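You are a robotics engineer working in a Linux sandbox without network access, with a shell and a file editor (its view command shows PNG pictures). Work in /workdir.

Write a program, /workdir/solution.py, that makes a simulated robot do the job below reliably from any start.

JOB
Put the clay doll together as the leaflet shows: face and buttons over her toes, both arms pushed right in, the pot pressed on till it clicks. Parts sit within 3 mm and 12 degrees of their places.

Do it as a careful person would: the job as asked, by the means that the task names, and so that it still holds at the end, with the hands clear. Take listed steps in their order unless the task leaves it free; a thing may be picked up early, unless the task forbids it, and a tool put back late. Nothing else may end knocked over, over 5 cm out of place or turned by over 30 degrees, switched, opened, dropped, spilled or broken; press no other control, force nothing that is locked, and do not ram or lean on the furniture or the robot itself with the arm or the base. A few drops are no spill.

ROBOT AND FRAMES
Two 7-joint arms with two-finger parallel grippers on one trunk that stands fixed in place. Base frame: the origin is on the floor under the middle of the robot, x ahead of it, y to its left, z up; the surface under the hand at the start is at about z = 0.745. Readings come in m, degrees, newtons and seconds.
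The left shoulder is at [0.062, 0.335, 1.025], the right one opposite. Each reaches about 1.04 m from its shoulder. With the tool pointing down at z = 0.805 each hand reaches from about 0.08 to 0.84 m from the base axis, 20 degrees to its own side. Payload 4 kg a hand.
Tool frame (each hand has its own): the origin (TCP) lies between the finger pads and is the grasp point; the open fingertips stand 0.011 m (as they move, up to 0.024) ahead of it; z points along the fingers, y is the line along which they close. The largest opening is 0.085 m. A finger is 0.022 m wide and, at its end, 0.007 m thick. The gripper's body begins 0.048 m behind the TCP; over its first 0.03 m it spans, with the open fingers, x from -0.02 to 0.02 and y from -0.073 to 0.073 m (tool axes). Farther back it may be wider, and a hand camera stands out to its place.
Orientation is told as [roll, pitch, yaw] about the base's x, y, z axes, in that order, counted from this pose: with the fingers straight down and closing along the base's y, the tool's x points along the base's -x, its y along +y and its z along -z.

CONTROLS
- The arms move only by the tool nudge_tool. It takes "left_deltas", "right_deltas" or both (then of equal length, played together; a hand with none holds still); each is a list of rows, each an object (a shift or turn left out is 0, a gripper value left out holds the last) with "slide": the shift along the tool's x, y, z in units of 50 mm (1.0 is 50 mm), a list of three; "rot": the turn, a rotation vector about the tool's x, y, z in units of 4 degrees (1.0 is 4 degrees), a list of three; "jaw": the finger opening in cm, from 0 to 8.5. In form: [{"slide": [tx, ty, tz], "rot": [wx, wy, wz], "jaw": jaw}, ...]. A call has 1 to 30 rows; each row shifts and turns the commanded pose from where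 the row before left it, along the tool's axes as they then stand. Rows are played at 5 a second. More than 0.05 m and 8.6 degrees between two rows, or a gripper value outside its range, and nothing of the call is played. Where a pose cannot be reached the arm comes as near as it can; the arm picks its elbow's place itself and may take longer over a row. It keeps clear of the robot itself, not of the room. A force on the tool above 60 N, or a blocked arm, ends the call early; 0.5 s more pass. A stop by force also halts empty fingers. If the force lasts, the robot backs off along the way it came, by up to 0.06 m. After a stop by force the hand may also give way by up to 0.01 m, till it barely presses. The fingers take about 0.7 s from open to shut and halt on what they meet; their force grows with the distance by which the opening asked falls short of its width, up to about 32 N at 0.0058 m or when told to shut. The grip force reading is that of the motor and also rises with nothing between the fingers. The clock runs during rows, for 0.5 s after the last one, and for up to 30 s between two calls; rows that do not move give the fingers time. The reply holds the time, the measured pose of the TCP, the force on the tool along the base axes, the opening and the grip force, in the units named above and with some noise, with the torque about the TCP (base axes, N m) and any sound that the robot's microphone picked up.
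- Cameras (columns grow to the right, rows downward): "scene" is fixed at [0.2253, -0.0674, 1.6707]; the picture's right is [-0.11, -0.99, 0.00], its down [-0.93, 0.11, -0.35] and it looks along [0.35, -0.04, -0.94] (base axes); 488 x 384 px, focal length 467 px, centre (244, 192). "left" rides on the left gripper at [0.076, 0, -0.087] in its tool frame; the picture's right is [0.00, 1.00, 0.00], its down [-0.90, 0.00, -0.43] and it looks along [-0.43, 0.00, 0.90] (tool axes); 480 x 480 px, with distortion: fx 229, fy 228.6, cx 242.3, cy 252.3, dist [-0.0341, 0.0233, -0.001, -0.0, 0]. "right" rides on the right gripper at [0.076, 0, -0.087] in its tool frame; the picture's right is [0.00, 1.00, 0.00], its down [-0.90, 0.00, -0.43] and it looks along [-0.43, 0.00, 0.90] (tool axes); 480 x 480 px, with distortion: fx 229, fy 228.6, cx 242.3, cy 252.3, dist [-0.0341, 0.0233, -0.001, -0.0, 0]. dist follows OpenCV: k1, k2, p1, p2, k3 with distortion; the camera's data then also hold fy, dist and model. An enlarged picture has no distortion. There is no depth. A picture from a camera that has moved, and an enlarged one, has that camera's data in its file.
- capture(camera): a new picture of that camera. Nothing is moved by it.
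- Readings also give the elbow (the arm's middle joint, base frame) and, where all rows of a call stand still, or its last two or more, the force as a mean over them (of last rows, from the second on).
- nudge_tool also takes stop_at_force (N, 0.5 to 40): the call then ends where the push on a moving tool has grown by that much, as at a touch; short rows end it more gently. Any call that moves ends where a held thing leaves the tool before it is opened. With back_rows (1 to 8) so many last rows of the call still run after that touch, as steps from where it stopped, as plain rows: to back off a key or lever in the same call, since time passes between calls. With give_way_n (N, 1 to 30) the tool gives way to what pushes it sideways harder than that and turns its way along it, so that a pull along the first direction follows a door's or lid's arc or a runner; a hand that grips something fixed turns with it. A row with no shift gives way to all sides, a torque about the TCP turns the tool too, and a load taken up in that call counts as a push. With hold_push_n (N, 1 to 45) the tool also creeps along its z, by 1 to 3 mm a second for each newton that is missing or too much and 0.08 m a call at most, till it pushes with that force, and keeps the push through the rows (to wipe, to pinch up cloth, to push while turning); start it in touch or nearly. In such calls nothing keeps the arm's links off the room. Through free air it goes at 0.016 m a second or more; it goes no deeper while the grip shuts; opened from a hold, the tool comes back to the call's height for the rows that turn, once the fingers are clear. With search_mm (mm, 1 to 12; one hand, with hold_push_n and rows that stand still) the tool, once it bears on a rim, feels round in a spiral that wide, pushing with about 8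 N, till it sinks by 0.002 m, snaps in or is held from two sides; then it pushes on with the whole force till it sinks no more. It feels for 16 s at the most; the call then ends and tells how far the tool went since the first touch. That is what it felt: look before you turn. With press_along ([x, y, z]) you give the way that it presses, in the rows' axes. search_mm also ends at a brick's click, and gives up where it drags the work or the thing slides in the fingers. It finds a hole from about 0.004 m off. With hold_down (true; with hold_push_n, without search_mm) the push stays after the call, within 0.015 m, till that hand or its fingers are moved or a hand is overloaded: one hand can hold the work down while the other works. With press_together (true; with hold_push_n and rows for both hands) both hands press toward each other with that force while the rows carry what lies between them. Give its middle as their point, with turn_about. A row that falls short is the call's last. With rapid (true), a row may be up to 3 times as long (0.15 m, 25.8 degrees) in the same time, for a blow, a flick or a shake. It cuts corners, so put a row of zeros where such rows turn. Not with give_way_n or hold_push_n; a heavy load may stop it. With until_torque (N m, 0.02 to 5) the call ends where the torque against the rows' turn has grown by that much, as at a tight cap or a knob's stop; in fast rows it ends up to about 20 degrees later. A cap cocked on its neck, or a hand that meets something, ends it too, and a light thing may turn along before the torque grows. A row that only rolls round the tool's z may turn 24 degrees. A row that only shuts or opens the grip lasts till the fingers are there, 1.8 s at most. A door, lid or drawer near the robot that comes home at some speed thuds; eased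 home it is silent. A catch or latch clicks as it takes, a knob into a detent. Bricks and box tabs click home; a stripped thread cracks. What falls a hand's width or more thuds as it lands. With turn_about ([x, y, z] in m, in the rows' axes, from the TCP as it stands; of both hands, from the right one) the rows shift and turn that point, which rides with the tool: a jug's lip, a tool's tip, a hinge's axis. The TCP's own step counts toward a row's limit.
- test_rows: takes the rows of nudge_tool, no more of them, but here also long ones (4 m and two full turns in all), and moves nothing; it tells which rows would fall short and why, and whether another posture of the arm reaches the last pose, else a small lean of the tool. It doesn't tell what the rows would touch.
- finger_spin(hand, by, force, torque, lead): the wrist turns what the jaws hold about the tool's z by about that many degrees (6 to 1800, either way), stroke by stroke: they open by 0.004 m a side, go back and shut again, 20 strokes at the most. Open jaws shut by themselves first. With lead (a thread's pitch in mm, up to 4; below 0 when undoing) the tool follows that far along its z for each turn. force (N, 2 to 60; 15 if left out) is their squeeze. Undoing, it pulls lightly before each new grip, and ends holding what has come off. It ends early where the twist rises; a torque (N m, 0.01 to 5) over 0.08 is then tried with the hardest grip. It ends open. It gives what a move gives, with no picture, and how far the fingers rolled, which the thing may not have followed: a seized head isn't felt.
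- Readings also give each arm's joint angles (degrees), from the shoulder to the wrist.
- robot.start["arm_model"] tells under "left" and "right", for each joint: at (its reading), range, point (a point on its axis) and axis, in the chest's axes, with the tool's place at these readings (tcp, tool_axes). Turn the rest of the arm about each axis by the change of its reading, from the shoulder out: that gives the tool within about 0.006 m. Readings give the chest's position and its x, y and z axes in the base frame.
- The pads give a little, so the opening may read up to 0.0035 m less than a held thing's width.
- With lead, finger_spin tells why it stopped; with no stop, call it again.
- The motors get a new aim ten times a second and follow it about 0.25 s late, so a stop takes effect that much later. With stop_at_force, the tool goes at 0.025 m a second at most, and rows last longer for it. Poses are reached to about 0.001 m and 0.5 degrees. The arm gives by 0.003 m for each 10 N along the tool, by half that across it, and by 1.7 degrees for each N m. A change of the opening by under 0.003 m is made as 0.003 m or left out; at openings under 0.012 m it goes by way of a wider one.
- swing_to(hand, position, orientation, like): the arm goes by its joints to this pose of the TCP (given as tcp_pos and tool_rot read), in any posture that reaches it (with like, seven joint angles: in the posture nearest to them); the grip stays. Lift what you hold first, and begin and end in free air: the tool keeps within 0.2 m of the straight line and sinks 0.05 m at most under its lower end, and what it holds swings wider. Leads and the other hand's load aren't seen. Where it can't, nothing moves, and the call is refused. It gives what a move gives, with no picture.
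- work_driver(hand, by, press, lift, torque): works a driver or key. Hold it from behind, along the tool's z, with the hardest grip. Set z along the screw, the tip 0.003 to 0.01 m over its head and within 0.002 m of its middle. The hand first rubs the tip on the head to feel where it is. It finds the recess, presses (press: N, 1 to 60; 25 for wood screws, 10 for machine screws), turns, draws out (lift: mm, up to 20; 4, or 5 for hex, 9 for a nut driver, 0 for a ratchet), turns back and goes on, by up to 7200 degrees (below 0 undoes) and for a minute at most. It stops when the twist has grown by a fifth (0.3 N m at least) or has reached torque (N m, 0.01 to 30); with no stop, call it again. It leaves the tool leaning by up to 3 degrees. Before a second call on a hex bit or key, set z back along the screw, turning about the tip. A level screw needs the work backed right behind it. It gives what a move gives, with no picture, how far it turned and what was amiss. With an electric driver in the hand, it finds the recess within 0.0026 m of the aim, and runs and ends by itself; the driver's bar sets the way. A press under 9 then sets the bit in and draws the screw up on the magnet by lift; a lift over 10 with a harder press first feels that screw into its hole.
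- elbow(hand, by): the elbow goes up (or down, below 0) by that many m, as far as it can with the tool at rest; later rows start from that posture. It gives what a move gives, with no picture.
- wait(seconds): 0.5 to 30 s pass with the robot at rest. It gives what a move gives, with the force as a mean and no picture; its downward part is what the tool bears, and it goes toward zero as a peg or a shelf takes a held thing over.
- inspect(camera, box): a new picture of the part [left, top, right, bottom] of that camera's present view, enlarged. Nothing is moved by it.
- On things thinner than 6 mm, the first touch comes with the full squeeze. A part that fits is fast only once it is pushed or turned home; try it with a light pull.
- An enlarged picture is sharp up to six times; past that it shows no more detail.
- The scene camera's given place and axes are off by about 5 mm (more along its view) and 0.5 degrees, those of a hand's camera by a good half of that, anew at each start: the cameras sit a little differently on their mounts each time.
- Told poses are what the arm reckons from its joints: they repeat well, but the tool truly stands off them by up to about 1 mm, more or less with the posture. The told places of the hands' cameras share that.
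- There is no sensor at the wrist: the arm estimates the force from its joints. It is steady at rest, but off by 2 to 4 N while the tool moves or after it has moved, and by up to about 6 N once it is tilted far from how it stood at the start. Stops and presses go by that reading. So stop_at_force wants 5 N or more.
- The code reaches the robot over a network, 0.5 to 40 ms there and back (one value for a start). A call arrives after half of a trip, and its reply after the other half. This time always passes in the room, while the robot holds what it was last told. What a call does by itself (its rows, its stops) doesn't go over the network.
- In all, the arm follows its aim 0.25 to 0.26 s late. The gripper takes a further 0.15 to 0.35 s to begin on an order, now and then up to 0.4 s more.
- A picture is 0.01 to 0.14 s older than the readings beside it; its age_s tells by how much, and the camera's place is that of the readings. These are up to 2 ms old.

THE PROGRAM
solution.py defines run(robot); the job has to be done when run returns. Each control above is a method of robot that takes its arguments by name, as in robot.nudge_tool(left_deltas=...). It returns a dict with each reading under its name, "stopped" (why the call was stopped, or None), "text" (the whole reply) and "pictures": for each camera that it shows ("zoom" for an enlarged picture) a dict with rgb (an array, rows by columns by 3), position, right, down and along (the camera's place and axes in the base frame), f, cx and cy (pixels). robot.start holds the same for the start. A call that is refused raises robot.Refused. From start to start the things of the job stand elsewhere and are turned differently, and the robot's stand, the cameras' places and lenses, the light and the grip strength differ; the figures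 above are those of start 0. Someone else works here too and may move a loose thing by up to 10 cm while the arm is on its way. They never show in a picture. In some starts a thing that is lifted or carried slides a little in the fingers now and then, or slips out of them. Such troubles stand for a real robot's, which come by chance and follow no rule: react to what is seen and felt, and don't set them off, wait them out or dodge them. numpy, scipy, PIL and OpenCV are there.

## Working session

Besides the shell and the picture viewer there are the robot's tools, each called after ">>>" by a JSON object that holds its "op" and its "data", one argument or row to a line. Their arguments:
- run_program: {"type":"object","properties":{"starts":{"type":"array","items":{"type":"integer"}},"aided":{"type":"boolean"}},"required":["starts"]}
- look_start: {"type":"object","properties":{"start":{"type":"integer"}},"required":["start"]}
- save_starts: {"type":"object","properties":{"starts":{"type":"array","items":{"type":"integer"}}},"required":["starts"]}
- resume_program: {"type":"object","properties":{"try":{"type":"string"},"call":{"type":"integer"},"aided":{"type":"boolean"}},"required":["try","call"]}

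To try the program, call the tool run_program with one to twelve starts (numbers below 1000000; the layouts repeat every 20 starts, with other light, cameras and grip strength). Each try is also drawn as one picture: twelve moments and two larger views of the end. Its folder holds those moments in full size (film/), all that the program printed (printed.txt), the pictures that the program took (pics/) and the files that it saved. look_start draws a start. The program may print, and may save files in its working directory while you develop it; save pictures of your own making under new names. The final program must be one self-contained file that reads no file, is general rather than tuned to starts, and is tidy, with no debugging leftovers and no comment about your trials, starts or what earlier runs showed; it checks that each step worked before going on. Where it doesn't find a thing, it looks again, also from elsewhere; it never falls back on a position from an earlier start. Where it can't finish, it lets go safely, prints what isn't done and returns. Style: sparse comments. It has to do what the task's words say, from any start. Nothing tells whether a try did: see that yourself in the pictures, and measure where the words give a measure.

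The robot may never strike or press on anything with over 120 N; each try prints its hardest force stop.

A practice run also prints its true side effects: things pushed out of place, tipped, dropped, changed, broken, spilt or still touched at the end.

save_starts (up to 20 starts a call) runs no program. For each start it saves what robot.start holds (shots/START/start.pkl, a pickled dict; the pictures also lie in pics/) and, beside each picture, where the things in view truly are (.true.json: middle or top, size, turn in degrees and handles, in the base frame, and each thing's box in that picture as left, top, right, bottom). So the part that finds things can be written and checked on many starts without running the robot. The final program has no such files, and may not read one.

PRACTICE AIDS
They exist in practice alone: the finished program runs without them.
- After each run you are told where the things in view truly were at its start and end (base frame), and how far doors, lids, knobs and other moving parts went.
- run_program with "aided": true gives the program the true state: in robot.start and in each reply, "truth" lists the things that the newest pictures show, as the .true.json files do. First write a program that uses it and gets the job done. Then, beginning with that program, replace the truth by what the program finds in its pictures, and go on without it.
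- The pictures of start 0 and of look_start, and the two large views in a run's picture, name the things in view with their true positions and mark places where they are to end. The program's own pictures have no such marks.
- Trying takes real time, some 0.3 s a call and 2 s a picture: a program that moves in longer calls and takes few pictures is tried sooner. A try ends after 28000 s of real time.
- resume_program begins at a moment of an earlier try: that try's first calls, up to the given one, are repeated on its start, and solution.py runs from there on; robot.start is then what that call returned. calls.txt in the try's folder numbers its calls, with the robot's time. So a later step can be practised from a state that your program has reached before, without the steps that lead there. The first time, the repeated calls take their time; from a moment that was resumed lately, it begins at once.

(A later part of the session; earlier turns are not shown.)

```bash
cd /workdir && cat src/f_parts.py && cat t3.py
```

```text
# ---------------------------------------------------------------- the doll's parts

class Thing:
    """A shape and its pose in the base frame; the pose doesn't count while the thing is lost."""

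    def __init__(self, name, mesh, spacing=2.5 * MM, T=None):
        self.name, self.mesh, self.T = name, mesh, T
        self.cloud = mesh.cloud(spacing)
        self.turns, self.lost = 1, T is None
        self.pleats = PLEATS if name == "skirt" else 1

    @property
    def centre(self):
        return apply(self.T, self.mesh.centre)

    @property
    def points(self):
        return apply(self.T, self.cloud)


class Part(Thing):
    """A part with its place on the doll (mm), in how many turns about z it looks alike, and how it can be pinched."""

    def __init__(self, name, mesh, place, turns, pinches):
        super().__init__(name, mesh)
        self.place, self.turns, self.pinches = np.array(place) * MM, turns, pinches
        self.side = np.sign(place[1])
        self.snaps = bool(self.side) or name == "pot"
        self.fast, self.attempts = False, 0
        self.flat = np.ptp(mesh.vertices[:, 2]) < 10 * MM
        self.outward = self.side * EY if self.side else EZ
        self.depth = PEG if self.side else ROD_TIP - self.place[2]
        if self.side:
            self.home = pose(np.array([50, -200 + 13 * self.side, 47.5]) * MM, turn(EX, -1.9 * self.side))
        else:
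            self.home = pose(np.array([*SEATS[name], 8]) * MM)

    @cached_property
    def grips(self):
        """Tool poses in the part's frame, with their openings and their costs."""
        grips = []
        for centre, axis, width, cost, spots in self.pinches:
            hand = gripper(width * MM + 1.5 * MM)
            down = unit(np.cross(axis, np.cross(axis, EZ + 0.001 * EX)))
            for sign, angle, (across, deep, risk) in product((1, -1), range(0, 360, 8 if self.side else 12), spots):
                z = turn(axis, angle) @ down
                R = np.stack([np.cross(sign * axis, z), sign * axis, z], 1)
                G = pose(np.array(centre) * MM - R @ [across * MM, 0, fingertip(width * MM) - deep * MM], R)
                if not self.side or hand.room(apply(inv(G), self.cloud)) > -0.2 * MM:
                    grips.append((G, width * MM, cost + risk))
        return tuple(np.array(column, float) for column in zip(*grips))

    def distrust(self, grip):
        """Makes the grips dearer that are like one that has failed."""
        grips, _, risks = self.grips
        risks += 1.5 * (np.einsum("nij,ij->n", grips[:, :3, :3], grip[:3, :3]) > 2.9)

    def face_up(self, up=EZ):
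        """A ring is alike on both faces, so the upper one counts as its top."""
        if self.flat and self.T[:3, 2] @ up < 0:
            self.T = self.T @ pose(2 * self.mesh.centre, turn(EX, 180))


def make_parts():
    """The parts in the leaflet's order. A pinch: middle, axis, width, cost, and spots on the pad with their costs."""
    edge = [(7.3, 3.7, 0.6), (-7.3, 3.7, 0.6), (0, 4, 0.6)]
    inner = [(5.5, 5.5, 0.3), (-5.5, 5.5, 0.3), (0, 10, 0)]

    def round_about(height, width, spots, cost=0, step=15):
        return [((0, 0, height), turn(EZ, a) @ EX, width, cost, spots) for a in range(0, 180, step)]

    def ring(name, height, place, radius, colour, trim):
        pinches = round_about(height - 2.5, 2 * radius, edge) + round_about(height - 1.3, 2 * radius, edge, 1, 30)
        return Part(name, make_ring(radius, height, colour, trim), (0, 0, place), 4, pinches)

    def arm(name, side, limb, bangle):
        line = smooth(limb, 14)
        pinches = [((0, 6 * side, 0), turn(EY, a) @ EX, 13.7, abs(a) / 30, edge + inner) for a in (0, -20, 20)]
        for k, angle in product((3, 7, 10), range(0, 180, 30)):
            ahead = line[k + 1] - line[k - 1]
            pinches.append((line[k], turn(ahead, angle) @ unit(np.cross(ahead, EY)), 10, k / 2, edge + inner))
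        return Part(name, make_arm(side, limb, bangle), SOCKET * [1, side, 1] + 72 * EZ, 1, pinches)

    bodice = [((0, 0, 19), EX, 25, 0, inner), ((0, 0, 21), EY, 33.5, 0.7, inner), ((0, 0, 16), EZ, 32, 1, inner)]
    slanted = [((0, 0, 17), turn(EZ, a) @ turn(EX, b) @ EY, 38, 0.8, inner[2:])
               for a in range(-40, 41, 20) for b in (-40, -20, 20, 40)]
    askew = [((0, 0, 11), turn(EZ, a) @ turn(EY, b) @ EX, 29, b / 15, edge)
             for a in range(0, 360, 30) for b in (15, 30)]
    pot = round_about(11, 29.7, edge + inner) + askew
    bun = [((22, 0, 14), turn(EX, a) @ EY, 14.7, 2, edge) for a in range(0, 180, 30)]
    through = [((0, 0, 17), EZ, 34, 1, inner[2:]), ((4.9, 0, 15.5), EX, 48, 2, inner)]
    head = round_about(17, 38, inner)[3:10] + slanted + bun + through
    raised = [(0.1, 6.8, 0.1), (-0.5, 17.25, 16.4), (-1, 17, 35.4), (0, 9.55, 56.65)]
    lowered = [(-2.1, -7.2, -1.2), (-0.3, -14.2, -12.7), (-6.5, -14.8, -21.9), (-15.9, -11.05, -27.75)]
    return [Part("skirt", make_skirt(), (0, 0, 14), 4, round_about(9, 57, inner, 0, 30)),
            ring("belt", 8, 64, 14.55, "gold", beads(16, 14, 4, 1.5, "green")),
            Part("bodice", make_bodice(), (0, 0, 72), 1, bodice),
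            ring("necklace", 7, 104, 11.05, "white", beads(16, 10.1, 3.5, 2.1, "white")),
            Part("head", make_head(), (0, 0, 111), 1, head),
            ring("pad", 7, 145, 12.55, "red", beads(12, 12, 3.5, 1.2, "gold")),
            Part("pot", make_pot(), (0, 0, 152.3), 24, pot),
            arm("raised arm", 1, raised, (166, 175)),
            arm("lowered arm", -1, lowered, (158, 169))]
exec(open('fo.py').read())
j=load('047_start10/state_818.pkl');p=j.parts[-2];G,W,_=p.grips;T=p.T@G;ob=j.obstacles([p]);print(len(G),j.leaflet.T[:3,3],j.board.T[:3,3])
ks=np.flatnonzero(T[:,2,2]<-.3);R=[]
for k in ks:
    r=[]
    for w in(W[k],W[k]+SLACK):
        h=gripper(w);c=h.mesh.vertices
        r+=[(ob.heights(apply(T[k],c),T[k][:3,3])-.3*MM+.05*np.minimum(c[:,2],0)).min(),h.room(apply(inv(T[k]),ob.points))]
    R.append(r)
R=np.array(R)*1000;print((R>0).sum(0))
for i in np.argsort(-R.min(1))[:8]: k=ks[i];print(R[i],azt(T[k]),f'{T[k][2,1]:.2f}',W[k],[a.chain.postures(T[k][None])[1] for a in j.arms])
print([(apply(p.T,np.array(c)*MM)[2]*1000-755).round(1) for c,*_ in p.pinches[::6]+p.pinches[-1:]])
```

```bash
cd /workdir && cat src/i_take.py
```

```text
# ---------------------------------------------------------------- taking parts

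SLACK = 11 * MM
STANDOFF = 35 * MM
HANDOVER_COST = 5


def can_share(grip, width, second, second_width):
    """Whether a second hand can take a part from the first."""
    if grip[:3, 2] @ second[:3, 2] > 0.2:
        return False
    to_second = inv(second) @ grip
    return all(gripper(second_width + b).room(apply(to_second, gripper(width + a).cloud)) > 1.5 * MM
               for a, b in ((0, 0), (SLACK, 0), (0, SLACK)))


class Handler(Lookout):
    """Chooses grips, picks parts up and passes them from hand to hand."""

    def facing(self, arm, part, grips):
        """The grips, turned about the part as far as it looks alike, so that the hand comes from its own side."""
        turns = spins(part.turns)
        tools = self.seat(part) @ turns[:, None] @ grips
        return turns[(arm.side * (tools[..., 1, 2] + 0.15 * tools[..., 1, 0])).argmin(0)] @ grips

    def grip_costs(self, arm, obstacles, tools, widths, way, leeway=0):
        """What it costs to come to each tool pose, to shut the fingers there and to go along a way."""
        costs = np.full(len(tools), np.inf)
        for k in np.flatnonzero(tools[:, 2, 2] < 0):
            T, width, rooms = tools[k], widths[k], []
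            coming = [(backed(T, share * STANDOFF), width + SLACK) for share in (0, 0.5, 1)]
            for place, opening in ((T, width), *coming, (shifted(T, way / 2), width), (shifted(T, way), width)):
                rooms.append(obstacles.room(place, opening) + leeway)
                if rooms[-1] < 0:
                    break
            else:
                costs[k] = np.mean(2 / (1 + np.array(rooms) / (2 * MM)))
        free = np.flatnonzero(np.isfinite(costs))
        if len(free):
            ends = np.array([shifted(T, way) for T in tools[free]])
            costs[free] += (arm.chain.postures(tools[free])[1] + arm.chain.postures(ends)[1]) / 2
        return costs + 3 * np.maximum(0, arm.side * tools[:, 1, 2])

    def mount_costs(self, arm, part, grips, widths, drop=1.5 * MM, leeway=0):
        seat = self.seat(part)
        outward = seat[:3, :3] @ part.outward
        tools = shifted(seat, outward * (0 if part.snaps else drop)) @ self.facing(arm, part, grips)
        _, distinct, alike = np.unique(tools.reshape(-1, 16).round(4), return_index=True, return_inverse=True, axis=0)
        costs = self.grip_costs(arm, self.obstacles([part]), tools[distinct], np.take(widths, distinct),
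                                outward * (part.depth + 10 * MM), leeway)
        from_far_side = arm.side * tools[:, 1, 2] > 0.35
        return np.where(from_far_side, np.inf, costs[alike.ravel()] + 0.8 * (0.7 - tools[:, 2, 0]) ** 2)

    def lowest(self, arm):
        """How near to its seat the hand can bring its part; None if the grip won't do."""
        leeway = (1 if arm.load.snaps else 0.3) * MM
        for drop in np.array([1, 2, 3, 5, 8]) * MM:
            if np.isfinite(self.mount_costs(arm, arm.load, arm.grip[None], [arm.opening], drop, leeway)[0]):
                return drop

    def in_stand(self, part):
        return part.side and gap(part.T, self.home(part))[0] < PEG

    def way_out(self, part):
        if self.engaged(part):
            return (part.depth + 15 * MM - self.misfit(part)[0]) * EZ
        return self.board.T[:3, :3] @ part.outward * (PEG + 5 * MM) if self.in_stand(part) else 25 * MM * EZ

    def pick_costs(self, arm, part):
        grips, widths, _ = part.grips
        tools = part.T @ grips
        return self.grip_costs(arm, self.obstacles([part]), tools, widths, self.way_out(part)) + 8 * tools[:, 2, 1] ** 2

    def ranked_grips(self, part, costs):
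        """Hands and grips, by the given costs of getting them and of going on to the doll or to a handover."""
        grips, widths, risks = part.grips
        mounting = {arm: risks + self.mount_costs(arm, part, grips, widths) for arm in self.arms}
        choices = []
        for arm, cost in costs.items():
            choices += [(cost[k] + mounting[arm][k], arm, k) for k in cheapest(cost + mounting[arm], 40)]
            onward = mounting[self.other(arm)]
            for k in cheapest(cost + risks, 400)[::5]:
                crowding = 2 * grips[:, :3, 2] @ grips[k, :3, 2] + 3 * np.abs(grips[:, :3, 1] @ grips[k, :3, 1])
                seconds = (onward[j] for j in cheapest(onward + crowding, 60)
                           if can_share(grips[k], widths[k], grips[j], widths[j]))
                choices.append((cost[k] + risks[k] + HANDOVER_COST + next(seconds, 100), arm, k))
        return [(arm, grips[k], widths[k]) for _, arm, k in sorted(choices, key=lambda choice: choice[0])]

    def grasp(self, arm, part, grip, width, play):
        """Closes in on a part while looking at it, and shuts the fingers on it."""
        arm.grip = grip
        arm.open(width + SLACK)
        self.travel(arm, backed(part.T @ grip, STANDOFF))
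        retreat = arm.aim
        try:
            for standoff in (12 * MM, 0):
                expected = part.T
                if not follow([arm.look(part.points).of([part])], part, *play) or gap(part.T, expected)[0] > 13 * MM:
                    part.T = expected
                    raise Trouble(f"the {part.name} isn't where it was")
                goal = backed(part.T @ grip, standoff)
                arm.move(goal, 6 * MM, pause=2)
            arm.settle(goal, 0.3 * MM, 3)
            arm.shut()
            if abs(arm.opening - width) > 5 * MM:
                raise Trouble(f"the fingers missed the {part.name}")
        except Trouble:
            part.lost = self.other(arm).load is not part
            arm.open(width + SLACK)
            arm.move(retreat, 8 * MM)
            raise

    def let_go(self, arm):
        arm.open(arm.opening + SLACK)
        arm.move(backed(arm.aim, STANDOFF), 8 * MM)

    def pick(self, part):
        choices = self.ranked_grips(part, {arm: self.pick_costs(arm, part) for arm in self.arms})
        if not choices:
            raise Trouble(f"there is no way to take the {part.name}")
        arm, grip, width = choices[0]
        self.park(self.other(arm))
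        in_stand, on_doll, way = self.in_stand(part), self.engaged(part), self.way_out(part)
        self.grasp(arm, part, grip, width, ((3, 3, 0.5), 0.05 if in_stand else (0.3, 0.3, 2)))
        arm.hold(part)
        part.attempts = 0
        if in_stand:
            self.draw_out(arm, way)
        elif not on_doll:
            self.lift(arm, way)
        elif not self.take_off(arm, way):
            raise Trouble(f"the {part.name} is fast on the doll")
        return arm

    def lift(self, arm, way):
        """Lifts the held part a little. If it slips, it is let go while it is still low."""
        part = arm.load
        try:
            arm.move(shifted(arm.aim, way), 3 * MM)
        except Trouble:
            part.lost = True
            self.let_go(arm)
            raise

    def take_off(self, arm, way):
        """Draws the held part off the doll. If she comes along with it, it is left on her and the answer is False."""
        def lead():
            shift = self.doll_shift(self.whole_doll(arm))
            return None if shift is None else (arm.tool[:3, 3] + arm.slip() - shift) @ unit(way)

        part, inside, before = arm.load, arm.aim, lead()
        arm.move(shifted(inside, 12 * MM * unit(way)), 3 * MM, pause=2)
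        after = lead()
        part.fast = part.snaps if before is None else after is None or after - before < 7 * MM
        if part.fast:
            arm.move(inside, 3 * MM)
            self.let_go(arm)
            part.lost = True
        else:
            arm.move(shifted(inside, way), 4 * MM)
        return not part.fast

    def draw_out(self, arm, way):
        """Levels an arm that sags in its stand and draws it out. The hand yields sideways, so the board stays put."""
        level = pose(arm.load.T[:3, 3], self.board.T[:3, :3])
        arm.move(level @ inv(arm.load.T) @ arm.aim)
        for _ in range(8):
            force = arm.force - arm.free_force
            arm.move(shifted(arm.aim, way / 8 + 0.1 * MM * (force - unit(way) * (force @ unit(way)))))

    def check_load(self, arm):
        """Finds how the part sits in the fingers; with the other hand's camera too if it has slid far."""
        arm.play([arm.aim] * 2)
        part, other = arm.load, self.other(arm)
        if not follow([arm.look(part.points).of([part])], part, 2):
            self.park(other)
            self.travel(arm, pose((0.45, 0.1 * arm.side, 1.02), aim(-90 * arm.side, 45, True)))
            around = part.centre + (part.mesh.radius + 15 * MM) * directions(20)
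            self.take_view(other, around, lambda rays: 8 * (rays @ arm.tool[:3, 1]) ** 2, [arm.tool])
            views = [hand.look(around) for hand in (arm, other)]
            recognise(part, views, part.centre)
            if not present(views, part):
                self.put_down(arm)
                raise Trouble(f"the {part.name} can't be made out in the fingers")
            part.face_up(-arm.tool[:3, 2])
        arm.hold(part)

    def put_down(self, arm):
        """Sets the part down on a free spot of the board."""
        part, obstacles = arm.load, self.obstacles([arm.load], self.other(arm))
        load = apply(inv(arm.grip), part.cloud)
        spots = apply(self.board.T, list(product(np.arange(-0.08, 0.09, 0.02), np.arange(-0.22, 0.23, 0.02), [0.01])))
        spots = spots[np.argsort(-obstacles.tree.query(spots)[0])[:30]]
        axes = [aim(*angles) for angles in product(np.array([-120, -90, -60]) * arm.side, (5, 25, 45), (False, True))]
        poses = np.array([pose(spot - R @ load.mean(0) * [1, 1, 0] - ((load @ R[2]).min() + 8 * MM) * EZ, R)
                          for spot in spots for R in axes])
        costs = self.grip_costs(arm, obstacles, poses, [arm.opening] * len(poses), 25 * MM * EZ)
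        for T in poses[cheapest(costs - 3 * (poses @ inv(arm.grip))[:, 2, 2] + np.linspace(0, 2, len(poses)), 1)]:
            self.travel(arm, shifted(T, 25 * MM * EZ))
            arm.move(T, 4 * MM)
            self.let_go(arm)
            part.lost = True

    def meeting(self, arm, grip, width):
        """A pose of the held part in which both hands can have it, or None."""
        other, part = self.other(arm), arm.load
        R = Rotation.random(8000, np.random.default_rng(0)).as_matrix()
        ease = sum(R @ G[:3, 2] @ unit([-0.1, -hand.side, -0.7]) for hand, G in ((arm, arm.grip), (other, grip)))
        places = [(x, self.board.T[1, 3] / 2, z) for x in (0.42, 0.5) for z in (0.87, 0.94, 1.02)]
        poses = np.array([pose(place - M @ part.mesh.centre, M) for M in R[np.argsort(-ease)[:60]] for place in places])
        costs = arm.chain.postures(poses @ arm.grip)[1] + other.chain.postures(poses @ grip)[1] + 8 * poses[:, 2, 3]
        obstacles = self.obstacles([part])
        for T in poses[cheapest(costs, 100)]:
            if all(obstacles.room(backed(T @ G, back), opening + SLACK) > 20 * MM
                   for G, opening in ((arm.grip, arm.opening), (grip, width)) for back in (0, STANDOFF)):
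                return T

    def hand_over(self, arm):
        other, part = self.other(arm), arm.load
        costs = [2 * grip[:3, 2] @ arm.grip[:3, 2] if can_share(arm.grip, arm.opening, grip, width) else np.inf
                 for grip, width in zip(*part.grips[:2])]
        for _, grip, width in self.ranked_grips(part, {other: np.array(costs)})[:20]:
            place = self.meeting(arm, grip, width)
            if place is not None:
                break
        else:
            self.put_down(arm)
            raise Trouble(f"there is no way to pass the {part.name} on")
        self.park(other)
        self.travel(arm, place @ arm.grip)
        self.check_load(arm)
        self.grasp(other, part, grip, width, (1.5, 1))
        self.let_go(arm)
        other.load, other.grip = part, grip
        self.park(arm)
        self.check_load(other)


def cheapest(costs, count):
    return np.argsort(costs)[:min(count, np.isfinite(costs).sum())]
```

```bash
cd /workdir && cat src/j_fit.py
```

```text
# ---------------------------------------------------------------- putting parts on

HARDEST_PUSH = 42


class Squeeze:
    """Both hands close in on the doll from her sides. They share the way as given, so that she stays where she is."""

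    def __init__(self, job, shares, lifts=0):
        self.job, self.shares = job, np.array(shares) / sum(shares)
        self.inward = np.array([-arm.side * job.bodice.T[:3, 1] for arm in job.arms])
        self.start = self.tips + np.outer(lifts, EZ)
        self.unloaded = [shifted(arm.aim, -tip) for arm, tip in zip(job.arms, self.tips)]

    @property
    def tips(self):
        return np.array([apply(arm.tool, 20 * MM * EZ) for arm in self.job.arms])

    @property
    def gain(self):
        return ((self.tips - self.start) * self.inward).sum()

    @property
    def push(self):
        return (np.array([arm.free_force - arm.force for arm in self.job.arms]) * self.inward).sum() / 2

    def play(self, plans):
        arms = self.job.arms
        reply = self.job.call("nudge_tool", **{f"{arm.name}_deltas": arm.rows(plan) for arm, plan in zip(arms, plans)})
        try:
            arms[0].check(reply, plans[0][-1])
        finally:
            arms[1].check(reply, plans[1][-1])

    def close_in(self, way, wiggle=0):
        """Steers both hands back to their lines, and goes on as far as they are in line with each other."""
        plans, misses = [], self.start + self.gain * self.shares[:, None] * self.inward - self.tips
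        way *= np.clip(1.3 - np.linalg.norm(misses[0] - misses[1]) / (1.2 * MM), 0.25, 1)
        for arm, miss, inward, share in zip(self.job.arms, misses, self.inward, self.shares):
            goal = shifted(arm.aim, miss * [0.6, 0.5, 0.8] + way * inward)
            circle = [shifted(goal, share * wiggle * turn(inward, a) @ EZ) for a in range(0, 360, 72) if wiggle]
            plans.append(circle + [goal])
        self.play(plans)

    def ease_off(self):
        for left in (3, 2, 1):
            self.play([[shifted(arm.aim, (shifted(T, tip) - arm.aim)[:3, 3] / left)]
                       for arm, T, tip in zip(self.job.arms, self.unloaded, self.tips)])


class Fitting:
    """One hand puts the part that it holds on the doll. The other one watches, and holds the doll where needed."""

    def __init__(self, job, arm):
        self.job, self.arm, self.helper, self.part = job, arm, job.other(arm), arm.load
        self.entry = self.part.depth + 4 * MM
        self.side_views, self.own_views, self.braced = [], [], False
        self.free_force = arm.free_force

    @property
    def outward(self):
        return self.job.seat(self.part)[:3, :3] @ self.part.outward

    @property
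    def mouth(self):
        """Points around the place where the part first meets the doll."""
        return apply(self.job.seat(self.part), (self.part.depth - PEG) * self.part.outward + 12 * MM * directions(20))

    def station(self, out):
        """The tool's pose when the part is so far out of its seat."""
        return shifted(self.job.seat(self.part), out * self.outward) @ self.arm.grip

    def beside(self):
        """The tool's pose short of the entry, with the part out of its camera's way to the doll."""
        def hidden(tool):
            mouth = apply(inv(tool), self.mouth)
            by_part = self.part.mesh.hides(apply(arm.grip, eye), apply(arm.grip, mouth))
            off_picture = unit(mouth - eye) @ arm.mount[:3, 2] < 0.72
            return max(0.3, np.mean(by_part | off_picture | gripper(arm.opening).mesh.hides(eye, mouth)))

        def room(tool):
            return obstacles.room(tool, arm.opening, arm.carried)

        arm, obstacles = self.arm, self.job.obstacles([self.part])
        T, eye = self.station(self.entry + 6 * MM), arm.mount[:3, 3]
        way = unit(T[:3, :3] @ (eye - 0.05 * EZ) * [1, 1, 0]) * (min(self.part.mesh.radius, 0.03) + 0.025)
        poses = np.array([shifted(T, far * turn(EZ, angle) @ way)
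                          for angle in (0, 45, -45, 90, -90, 135, -135, 180) for far in (1, 1.5)])
        return min((tool for tool in poses[np.isfinite(arm.chain.postures(poses)[1])]
                    if room(tool) > 4 * MM and room((tool + T) / 2) > MM), key=hidden, default=T)

    def measure(self):
        """Finds the part and the doll in both hands' pictures."""
        job, part = self.job, self.part
        now = [hand.look(np.vstack([part.points, self.mouth])).of([part]) for hand in (self.arm, self.helper)]
        now[1].T = self.side_views[0].T
        follow(now, part)
        self.fit_views([view.of(job.doll, [part]) for view in now], (1.5, 0.6, 0.3))
        if not present(now, part):
            raise Trouble(f"the {part.name} has slid in the fingers")
        self.arm.hold(part)

    def fit_views(self, now, reaches):
        pivot = pose(self.mouth.mean(0))
        plays = [Play([self.part], 2, 5, pose(self.part.centre)), Play(self.side_views + now[1:], 1.5, 0.2, pivot),
                 Play(self.own_views + now[:1], 0, 0.1, pivot), *self.job.doll_plays()]
        fit(self.own_views + self.side_views + now, plays, reaches)

    def line_up(self):
        job, arm, helper, outward = self.job, self.arm, self.helper, self.outward
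        arm.grip = job.facing(arm, self.part, arm.grip[None])[0]
        sight = unit(self.mouth.mean(0) - apply(self.station(self.entry), arm.mount[:3, 3]))
        if arm.side * (arm.tool - job.plinth.T)[1, 3] < 0.05:
            job.park(helper, arm)
        beside = self.beside()
        job.take_view(helper, self.mouth, lambda rays: 10 * (rays @ outward + 0.15) ** 2 + 6 * (rays @ sight) ** 2,
                      [self.station(self.entry), self.station(0), beside])
        beside = inv(job.plinth.T) @ beside
        self.side_views = [job.check_doll(helper), helper.look(self.mouth, 15 * MM).of(job.doll)]
        job.travel(arm, job.plinth.T @ beside)
        shift = job.doll_shift(job.whole_doll(arm))
        if shift is not None and np.linalg.norm(shift) > 3 * MM:
            for member in job.doll + self.side_views:
                member.T = shifted(member.T, shift)
        self.own_views = [job.whole_doll(arm), arm.look(self.mouth, 15 * MM).of(job.doll)]
        self.fit_views([], (4, 2, 1, 0.5))
        self.measure()
        if job.lowest(arm) is None:
            raise Trouble(f"the {self.part.name} has turned in the fingers")
        arm.move(self.station(self.entry + 6 * MM), 0.01)
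        self.centre()

    def centre(self):
        self.arm.move(self.station(self.entry), 2 * MM, pause=2)
        for _ in range(4):
            meant = self.station(self.entry)
            self.arm.settle(meant, 0.4 * MM, 2)
            if self.push > 10:
                raise Trouble(f"the {self.part.name} meets the doll too soon")
            self.measure()
            distance, angle = gap(*(T @ inv(self.arm.grip) for T in (meant, self.station(self.entry))))
            if distance < 0.7 * MM and angle < (4 if self.part.flat else 2):
                before = self.arm.force
                self.arm.settle(self.station(self.entry), 0.3 * MM, 3)
                self.free_force = (before + self.arm.force) / 2
                return
        raise Trouble(f"the {self.part.name} won't line up")

    @property
    def push(self):
        return (self.arm.force - self.free_force) @ self.outward

    @property
    def out(self):
        return (self.arm.tool - self.station(0))[:3, 3] @ self.outward

    def step(self, way, offset=0, steering=0.5):
        """Goes in by a way, steering the tool's reading onto the part's line."""
        arm, outward = self.arm, self.outward
        miss = (self.station(self.out) - arm.tool)[:3, 3] + offset
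        arm.move(shifted(arm.aim, steering * miss - way * outward), 4 * MM)

    def advance(self, end, step, offset=0):
        """Goes in till the part is so far out of its seat. False where it is held back."""
        for _ in range(60):
            if self.out < end + 0.5 * MM:
                return True
            self.step(min(self.out - end, step), offset)
            if self.push > 5:
                break
        self.ease_off()
        return False

    def ease_off(self):
        self.step((self.arm.aim - self.arm.tool)[:3, 3] @ self.outward, steering=0)

    def thread(self):
        """Lowers the part over the rod. Where it catches on the square shoulder, it is tried a little aside."""
        shoulder, end = ROD_SHOULDER - self.part.place[2], self.job.lowest(self.arm) or 8 * MM
        for k in range(12):
            offset = turn(EZ, 137.5 * k) @ EX * 0.3 * MM * np.sqrt(k)
            if self.advance(shoulder - 5 * MM, 1.2 * MM, offset):
                self.advance(end, 8 * MM, offset)
            if self.out < end + (1.5 + k) * MM:
                return
            self.step(-3 * MM, offset)
        raise Trouble(f"the {self.part.name} catches on the rod")

    def press(self):
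        """Pushes the pot on till it clicks, and eases off."""
        self.advance(self.part.depth - 4 * MM, MM)
        clicks = self.job.clicks
        for _ in range(30):
            if self.job.clicks > clicks or self.push > HARDEST_PUSH:
                break
            self.step(MM, steering=0)
        self.step(MM, steering=0)
        self.ease_off()
        self.part.fast = self.job.clicks > clicks

    def start_peg(self):
        """Works an arm's peg into its socket as far as the grip bears; one on the limb bears less."""
        holding = np.array([arm is self.arm for arm in self.job.arms])
        squeeze, before = Squeeze(self.job, holding, 0.3 * MM * holding), self.arm.slip()
        for _ in range(25):
            squeeze.close_in(1.5 * MM, 2 * MM * (squeeze.push > 6 and squeeze.gain < 3 * MM))
            if squeeze.push > 14 or squeeze.gain > (PEG if self.arm.opening > 11.5 * MM else PEG / 2):
                break
        squeeze.ease_off()
        if squeeze.gain + (before - self.arm.slip()) @ self.outward < 1.8 * MM:
            raise Trouble(f"the {self.part.name}'s peg won't go in")

    def brace(self):
        """The helper takes the bodice by its front and back."""
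        job, helper = self.job, self.helper
        grips, widths, risks = job.bodice.grips
        k = np.flatnonzero(np.abs(grips[:, 0, 1]) > 0.9)
        tools, width = job.bodice.T @ grips[k], widths[k[0]]
        pushing = apply(self.station(-2 * MM), gripper(self.arm.opening).cloud)
        costs = job.grip_costs(helper, job.obstacles([job.bodice], self.arm, [pushing]), tools, widths[k], 0 * EZ)
        if np.isinf(costs).all():
            raise Trouble("there is no way to hold the doll")
        job.come_to_doll(helper, tools[(costs + risks[k]).argmin()], width + SLACK)
        self.braced = True
        helper.shut()

    def carry_out(self):
        self.line_up()
        try:
            if self.part.side:
                self.advance(PEG - 1.5 * MM, MM)
                self.brace()
                self.start_peg()
            elif self.part.snaps:
                self.press()
            else:
                self.thread()
            self.job.let_go(self.arm)
        finally:
            if self.arm.load:
                self.job.take_off(self.arm, max(self.entry + 6 * MM - self.out, 12 * MM) * self.outward)
            if self.braced:
                self.job.let_go(self.helper)


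class Job(Handler):
    def come_to_doll(self, arm, T, opening):
        """Takes a hand to a pose at the doll, as its own camera sees her."""
        arm.open(opening)
        self.travel(arm, backed(T, STANDOFF))
        shift = self.doll_shift(arm.look(self.bodice.points, 25 * MM).of(self.doll))
        if shift is None:
            self.plinth.lost = True
            raise Trouble("the doll isn't where it was")
        for standoff in (STANDOFF - 5 * MM, 0):
            arm.move(backed(shifted(T, shift), standoff), 6 * MM)
        arm.settle(arm.aim, 0.3 * MM, 3)
        arm.free_force = arm.force

    def press_arms(self):
        """Presses both arms home: one hand holds the raised limb, the other pushes with shut fingers."""
        limbs, at_doll = self.parts[-2:], []
        outs = [max(self.misfit(part)[0], 0.5 * MM) for part in limbs]
        spots = np.array([(0, 11.6, 6), (0, -13, 7.5)]) * MM
        try:
            for arm, part, spot, opening in zip(self.arms, limbs, spots, (0.02, 0)):
                ends = pose(apply(part.T, spot), self.bodice.T[:3, :3] @ aim(-90 * part.side, 77, True))
                self.come_to_doll(arm, backed(ends, fingertip(5 * MM)), opening)
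                at_doll.append(arm)
            self.arms[0].shut()
            if self.arms[0].opening < 5 * MM:
                limbs[0].lost = True
                raise Trouble("the fingers missed the raised arm")
            sags = [(self.seat(part) - part.T)[2] @ [*6 * MM * part.outward, 1] for part in limbs]
            squeeze, gains = Squeeze(self, np.add(outs, [0, 1.5 * MM]), sags), []
            for _ in range(60):
                squeeze.close_in(1.8 * MM)
                gains.append(squeeze.gain)
                stalled = len(gains) > 3 and gains[-1] - gains[-4] < 0.5 * MM and gains[-1] > sum(outs)
                if squeeze.push > (28 if stalled else HARDEST_PUSH) or gains[-1] > sum(outs) + 8 * MM:
                    break
            squeeze.ease_off()
        finally:
            for arm in at_doll[::-1]:
                self.let_go(arm)

    def get_hold(self, part):
        """Gets a part into a hand that can put it on. Where that keeps failing it changes hands, then is set down."""
        arm = next((arm for arm in self.arms if arm.load), None) or self.pick(part)
        self.check_load(arm)
        while part.attempts < 5:
            part.attempts += 1
            if part.attempts != 3 and self.lowest(arm) is not None:
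                return arm
            self.hand_over(arm)
            arm = self.other(arm)
        part.attempts = 0
        self.put_down(arm)
        raise Trouble(f"no grip on the {part.name} leads to the doll")

    def put_on(self, part):
        """One attempt to get a part on the doll, from wherever it is."""
        if self.plinth.lost:
            self.find_doll()
        if part.lost:
            self.park(*self.arms)
            self.check_seat(self.free_hand(self.plinth.centre), part)
        if part in self.doll:
            return
        if part.lost:
            self.find(part)
        arm = self.get_hold(part)
        Fitting(self, arm).carry_out()
        self.park(arm)
        self.check_seat(self.other(arm), part)
        if part not in self.doll:
            raise Trouble(f"the {part.name} isn't on the doll")

    def finish(self):
        """One attempt to get both arms right in, with the pot still in its place."""
        for part in self.parts[-3:]:
            self.insist(self.put_on, part)
        self.press_arms()
        self.park(*self.arms)
        loose = [part.name for part in self.parts[-3:] if not self.check_seat(self.free_hand(self.plinth.centre), part)]
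        if loose:
            raise Trouble(f"not right home: {', '.join(loose)}")

    def insist(self, step, *parts, tries=12):
        """Repeats a step till it works: each time from rest, and less keen on the grips that were tried."""
        for left in reversed(range(tries)):
            grips = [arm.grip for arm in self.arms]
            try:
                return step(*parts)
            except Trouble as trouble:
                if not left:
                    raise
                print(f"Trying again: {trouble}.")
            for part, (arm, grip) in product(parts, zip(self.arms, grips)):
                if arm.grip is not grip:
                    part.distrust(arm.grip)
            self.withdraw()

    def withdraw(self):
        for arm in 2 * sorted(self.arms, key=lambda arm: arm.load is not None):
            try:
                self.park(arm)
            except Trouble:
                self.other(arm).rest_beyond(0.5)

    def assemble(self):
        self.insist(self.survey, tries=3)
        for part in self.parts:
            self.insist(self.put_on, part)
        self.insist(self.finish, tries=4)

    def stand_clear(self):
        self.withdraw()
        for arm in self.arms:
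            if arm.load:
                with suppress(Trouble):
                    self.put_down(arm)
        self.withdraw()


def run(robot):
    job = Job(robot)
    try:
        job.assemble()
        print("The doll is together.")
    except Trouble as trouble:
        missing = [part.name for part in job.parts if part not in job.doll]
        print(f"Not done: {', '.join(missing) or 'pressing the arms right in'} ({trouble}).")
    finally:
        job.stand_clear()
```

```bash
cd /workdir && cat src/g_robot.py; cat drop.py; cat ed.py
```

```text
# ---------------------------------------------------------------- the robot

class Arm:
    """One arm with its camera. Rows count from the commanded pose, so that is kept in aim."""

    def __init__(self, cell, name):
        start = cell.robot.start
        self.cell, self.name = cell, name
        self.chain = Chain(start["arm_model"][name], pose(start["chest position"], np.array(start["chest axes"]).T))
        self.side = self.chain.side
        self.rest = pose((0.45, 0.27 * self.side, 1.04), aim(-75 * self.side, 20, True))
        self.aim = self.tool
        self.lens = start["pictures"][name]
        self.mount = inv(self.tool) @ camera_pose(self.lens)
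        self.trim, self.gains = np.eye(4), 1
        self.load = self.grip = self.free_force = None

    def reading(self, key):
        return np.array(self.cell.readings[f"{self.name}_{key}"], float)

    @property
    def tool(self):
        R = Rotation.from_euler("xyz", self.reading("tool_rot"), degrees=True).as_matrix()
        return pose(self.reading("tcp_pos"), R @ TOOL_DOWN)

    @property
    def camera(self):
        return self.tool @ self.mount @ self.trim

    @property
    def joints(self):
        return np.radians(self.reading("joint angles"))

    @property
    def opening(self):
        return float(self.reading("opening"))

    @property
    def force(self):
        return self.reading("wrist_force")

    @property
    def forearm(self):
        elbow, wrist = self.chain.forward(self.joints)[2][0, [3, 5]]
        return (np.linspace(elbow, wrist, 8)[:, None] + 0.075 * directions(40)).reshape(-1, 3)

    @property
    def carried(self):
        """Points of the load in the tool's frame."""
        return apply(inv(self.grip), self.load.cloud[::4]) if self.load else None

    def rest_beyond(self, y):
        self.rest = shifted(self.rest, self.side * max(0, y - self.side * self.rest[1, 3]) * EY)

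    def rows(self, poses):
        steps = [inv(A) @ B for A, B in zip([self.aim, *poses], poses)]
        return [{"slide": (D[:3, 3] / 0.05).tolist(), "rot": (np.degrees(rotvec(D[:3, :3])) / 4).tolist()}
                for D in steps]

    def play(self, poses, jaw=None):
        for first in range(0, len(poses), 30):
            batch = poses[first:first + 30]
            rows = self.rows(batch)
            if jaw is not None:
                rows[0]["jaw"] = float(np.clip(100 * jaw, 0, 8.5))
            reply = self.cell.call("nudge_tool", **{f"{self.name}_deltas": rows})
            self.check(reply, batch[-1])

    def check(self, reply, goal):
        fault = reply["stopped"] or next((key for key in reply if "out of reach" in key), None)
        self.aim = self.tool if fault else goal
        if self.load and "left the tool" in (fault or ""):
            fault = f"the {self.load.name} has slid in the fingers"
            self.play([self.aim] * 5, 0)
        if self.load and self.opening < 3 * MM:
            fault = f"the {self.load.name} slipped out of the fingers"
            self.load.lost, self.load = True, None
        if fault:
            raise Trouble(fault)

    def move(self, T, step=0.02, pause=0):
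        self.play(between(self.aim, T, step, 6) + [T] * pause)

    def settle(self, T, within=0.2 * MM, tries=6):
        """Corrects the aim till the tool reads as T."""
        for _ in range(tries):
            distance, angle = gap(self.tool, T)
            if distance < within and angle < 0.25:
                break
            miss = inv(self.tool) @ T
            self.move(self.aim @ twist(0.7 * np.concatenate([miss[:3, 3], rotvec(miss[:3, :3])])), pause=1)

    def swing(self, T):
        like = self.chain.postures(T[None])[0][0]
        angles = Rotation.from_matrix(T[:3, :3] @ TOOL_DOWN).as_euler("xyz", degrees=True)
        reply = self.cell.call("swing_to", hand=self.name, position=T[:3, 3].tolist(), orientation=angles.tolist(),
                               like=np.degrees(like).tolist())
        self.check(reply, T)

    def open(self, opening):
        self.load = None
        self.play([self.aim] * 3, opening)

    def shut(self):
        self.free_force = self.force
        self.play([self.aim] * 4, 0)

    def hold(self, part):
        self.load, self.grip = part, inv(part.T) @ self.tool

    def slip(self):
        """How far the load has slid in the fingers, as the camera sees it."""
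        view, held = self.look(self.load.points).of([self.load]), self.load.T
        follow([view], self.load, 2)
        return (self.load.T - held)[:3, 3]

    def look(self, points=None, margin=6 * MM):
        """The whole picture, or the part of it that shows the points, enlarged."""
        if points is None:
            picture = self.cell.call("capture", camera=self.name)["pictures"][self.name]
            self.gains = white_balance(picture, self.gains)
        else:
            p = apply(inv(self.camera), points)
            scale = self.lens["f"] / np.maximum(p[:, 2:], 0.02)
            pixels = p[:, :2] * scale + [self.lens["cx"], self.lens["cy"]]
            low, high = (pixels - margin * scale).min(0), (pixels + margin * scale).max(0)
            size = len(self.lens["rgb"])
            half = int(np.clip((high - low).max() / 2, size / 12, size / 2))
            x, y = np.clip((low + high) / 2, half, size - half).astype(int).tolist()
            box = [x - half, y - half, x + half, y + half]
            picture = self.cell.call("inspect", camera=self.name, box=box)["pictures"]["zoom"]
        return View(picture, camera_pose(picture) @ self.trim, self.gains, self.cell.screens())


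def white_balance(picture, otherwise):
    """Gains that give the board's felt its own colour."""
    rgb = cv2.blur(np.asarray(picture["rgb"], np.float32), (5, 5))[::3, ::3].reshape(-1, 3)
    r, g, b = rgb.T
    felt = rgb[(r > 1.15 * g) & (b > 1.2 * g) & (r < 1.4 * b) & (g > 20)]
    return PURPLE / np.percentile(felt, 65, axis=0) if len(felt) > 200 else otherwise


class Obstacles:
    """Points that a hand has to keep clear of, over the board and the table."""

    def __init__(self, board, clouds):
        self.to_board, self.points = inv(board.T), np.vstack(clouds)

    @cached_property
    def tree(self):
        return cKDTree(self.points)

    def heights(self, points, tcp):
        """How high the points are over what lies under them. Far from the board and the fingers that may be clutter."""
        p = apply(self.to_board, points)
        off = (np.abs(p[:, :2]) - BOARD[:2]).max(1)
        cluttered = (off > 0.1) & (np.linalg.norm(points - tcp, axis=1) > 0.14)
        return p[:, 2] + BOARD[2] * (off > 2 * MM) - 0.09 * cluttered

    def room(self, T, opening, load=None):
        """The room that a hand at T has to spare; load holds points, in the tool's frame, of what it carries."""
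        hand = gripper(opening)
        corners = hand.mesh.vertices
        room = (self.heights(apply(T, corners), T[:3, 3]) - 0.3 * MM + 0.05 * np.minimum(corners[:, 2], 0)).min()
        if room > -3 * MM:
            room = min(room, hand.room(apply(inv(T), self.points)))
        if load is not None:
            points = apply(T, load)
            room = min(room, self.tree.query(points, distance_upper_bound=FAR)[0].min() - MM,
                       self.heights(points, T[:3, 3]).min())
        return room


class Cell:
    """The robot, what is known of the things around it, and ways to move among them."""

    def __init__(self, robot):
        self.robot, self.readings, self.clicks = robot, dict(robot.start), 0
        self.arms = [Arm(self, name) for name in HANDS]
        self.board, self.plinth = Thing("board", make_board()), Thing("plinth", make_plinth())
        self.board.cloud = self.board.cloud[self.board.cloud[:, 2] > MM]
        self.leaflet = Thing("leaflet", make_leaflet(), 10 * MM)
        self.parts, self.doll = make_parts(), [self.plinth]
        self.bodice, self.failed_sights = self.parts[2], []

    def call(self, control, **arguments):
        try:
            reply = getattr(self.robot, control)(**arguments)
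        except self.robot.Refused as refusal:
            raise Trouble(f"{control} was refused: {refusal}") from refusal
        self.readings.update(reply)
        self.clicks += any(word in str(reply.get("heard")) for word in ("snap", "click"))
        for arm in self.arms:
            if arm.load:
                arm.load.T = arm.tool @ inv(arm.grip)
        return reply

    def other(self, arm):
        return self.arms[arm is self.arms[0]]

    def free_hand(self, place):
        return max((arm for arm in self.arms if not arm.load), key=lambda arm: arm.side * place[1])

    def seat(self, part):
        """The pose that a part has on the finished doll."""
        return self.bodice.T @ pose(part.place - self.bodice.place) if part.side else self.plinth.T @ pose(part.place)

    def home(self, part):
        """The pose that a part has in the kit."""
        return self.board.T @ part.home

    def known(self):
        """Things with their poses. A lost part may be where it began or, if it is next in turn, on the doll."""
        things = [thing for thing in (self.board, self.leaflet, self.plinth) if thing.T is not None]
        things += [part for part in self.parts if part in self.doll or not part.lost]
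        due = [part for part in self.parts if part not in self.doll and self.plinth in things][:1]
        return [*((thing, thing.T) for thing in things), *((part, self.seat(part)) for part in due if part.lost),
                *((part, self.home(part)) for part in self.parts if due and part not in things)]

    def screens(self):
        return self.known() + [(gripper(arm.opening), arm.tool) for arm in self.arms]

    def obstacles(self, without=(), hand=None, more=()):
        clouds = [apply(T, thing.cloud) for thing, T in self.known() if thing not in without]
        if hand:
            clouds += [apply(hand.tool, gripper(hand.opening).cloud), hand.forearm]
        return Obstacles(self.board, [*clouds, *more])

    def routes(self, arm, goal):
        """Ways to a pose as lists of legs: the direct one first, then wider and wider ones."""
        start = arm.aim
        distance, angle = gap(start, goal)
        if distance < 0.1 and angle < 25:
            yield [between(start, goal, 0.015, 5)]
        lowest = min(start[2, 3], goal[2, 3])
        for detour, rise, back in product(([], [arm.rest]), (0, 0.04, 0.08, 0.13, 0.18, 0.24, 0.3), (0, 0.05)):
            ends = [[backed(T, back)] * (back > 0) for T in (start, goal)]
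            for end, T in zip(ends, (backed(start, back), backed(goal, back))):
                end += [shifted(T, (lowest + rise - T[2, 3]) * EZ)] * bool(T[2, 3] < lowest + rise)
            leaving, coming = [start, *ends[0]], [*ends[1][::-1], goal]
            here, reached = arm.chain.solve(leaving[-1][None], [arm.joints])
            stops = [*detour, coming[0]]
            postures, strains = arm.chain.postures(np.array(stops))
            if reached[0] and np.isfinite(strains).all():
                up, down = ([between(A, B, 0.02, 5) for A, B in zip(way, way[1:])] for way in (leaving, coming))
                yield up + [arm.chain.sweep(a, b) + [T] for a, b, T in zip([*here, *postures], postures, stops)] + down

    def travel(self, arm, goal):
        """Takes the hand to a pose through free air, and lets it come to rest."""
        distance, angle = gap(arm.aim, arm.tool)
        if distance > 8 * MM or angle > 3:
            arm.aim = arm.tool
        obstacles, load = self.obstacles([arm.load], self.other(arm)), arm.carried
        ends = [(T[:3, 3], obstacles.room(T, arm.opening, load)) for T in (arm.aim, goal)]
        if ends[1][1] < -MM:
            raise Trouble(f"there is no room for the {arm.name} hand")

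        def tightness(T):
            wanted = min(18 * MM, *(room + 0.1 * np.linalg.norm(T[:3, 3] - p) for p, room in ends))
            return (wanted - obstacles.room(T, arm.opening, load)) / (max(wanted, 0) + 2 * MM)

        best, route = 0.75, None
        for legs in self.routes(arm, goal):
            poses = sum(legs, [])
            passed = list(takewhile(lambda value: value < best, map(tightness, poses)))
            if len(passed) == len(poses):
                best, route = max(passed), legs
            if best < 0.3:
                break
        if not route:
            raise Trouble(f"the {arm.name} hand has no free way")
        for leg in route[:-1] + [route[-1] + [goal] * 2]:
            arm.play(slowed(arm.aim, leg))

    def park(self, *arms):
        for arm in arms:
            if gap(arm.aim, arm.rest)[0] > 5 * MM:
                self.travel(arm, arm.rest)
            if np.abs(arm.joints - arm.chain.postures(arm.rest[None])[0]).max() > 0.5:
                arm.swing(arm.rest)
            if not arm.load and arm.opening < 0.08:
                arm.open(0.085)

    def take_view(self, arm, points, dislike, keep_off=(), distance=0.19):
        """Brings a hand's camera to where it sees the points; dislike gives the cost of each line of sight.

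        keep_off lists poses that the other hand is about to take."""
        other, target = self.other(arm), points.mean(0)
        axes = np.array([aim(*angles) for angles in product(range(0, 360, 15), range(5, 80, 10), (True, False))])
        sights = unit([(x, y, 1) for x in (-0.45, 0, 0.45) for y in (-0.6, -0.3, 0)])
        cameras = np.array([arm.mount[:3, 3] + d * arm.mount[:3, :3] @ sight
                            for d in (distance, 1.25 * distance, 1.6 * distance) for sight in sights])
        rays = np.einsum("nij,mj->nmi", axes, cameras - arm.mount[:3, 3])
        cost = dislike(unit(rays)) + 2 * np.linalg.norm(rays, axis=2) / distance + np.tile(4 * (1 - sights[:, 2]), 3)
        cost += 2 * np.maximum(0, arm.side * axes[:, 1, 2:])
        obstacles = self.obstacles([arm.load], other, [apply(T, gripper(other.opening).cloud) for T in keep_off])
        screens = [(gripper(other.opening), T) for T in keep_off[:1]] + [(self.leaflet, self.leaflet.T)]
        order = np.argsort(cost.ravel())
        for first in range(0, 3000, 600):
            n, m = np.unravel_index(order[first:first + 600], cost.shape)
            poses = np.array([pose(target - R @ camera, R) for R, camera in zip(axes[n], cameras[m])])
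            total = cost[n, m] + arm.chain.postures(poses)[1]
            for T in poses[np.argsort(total)[:np.isfinite(total).sum()]]:
                eye = apply(T, arm.mount[:3, 3])
                hidden = (thing.mesh.hides(apply(inv(F), eye), apply(inv(F), points)).mean() for thing, F in screens)
                if obstacles.room(T, arm.opening) > 15 * MM and max(hidden) <= 0.4:
                    return self.travel(arm, T)
        raise Trouble("there is no place to look from")

_play0=Arm.play;X={}
def _dropplay(a,poses,jaw=None):
    if not X:
        X['rng']=r=np.random.default_rng(int(abs(a.lens['position'][0])*1e6+abs(a.lens['f'])*1e3))
        X['todo']={'skirt',*r.choice([p.name for p in a.cell.parts[1:]],2,replace=False)};log('WILL DROP',X['todo'])
    f=sys._getframe(1)
    if a.load and a.load.name in X['todo'] and f.f_code.co_name=='travel' and X['rng'].random()<.6:
        X['todo'].remove(a.load.name);k=X['rng'].integers(1,len(poses)+1);p=a.load
        _play0(a,poses[:k]);log('DROP',desc(p));a.load=None
        _play0(a,[a.aim]*5,a.opening+.012);_play0(a,[a.aim]*6,0);a.load=p
        a.check({'stopped':'left the tool'},a.aim)
    _play0(a,poses,jaw)
Arm.play=_dropplay
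def sub(f,a,b):
    f='/workdir/'+f;s=open(f).read();assert s.count(a)==1,(f,a,s.count(a));open(f,'w').write(s.replace(a,b))
def cut(f,a,b,new):
    f='/workdir/'+f;s=open(f).read();i=s.index(a);j=s.index(b,i) if b else len(s);open(f,'w').write(s[:i]+new+s[j:])
```

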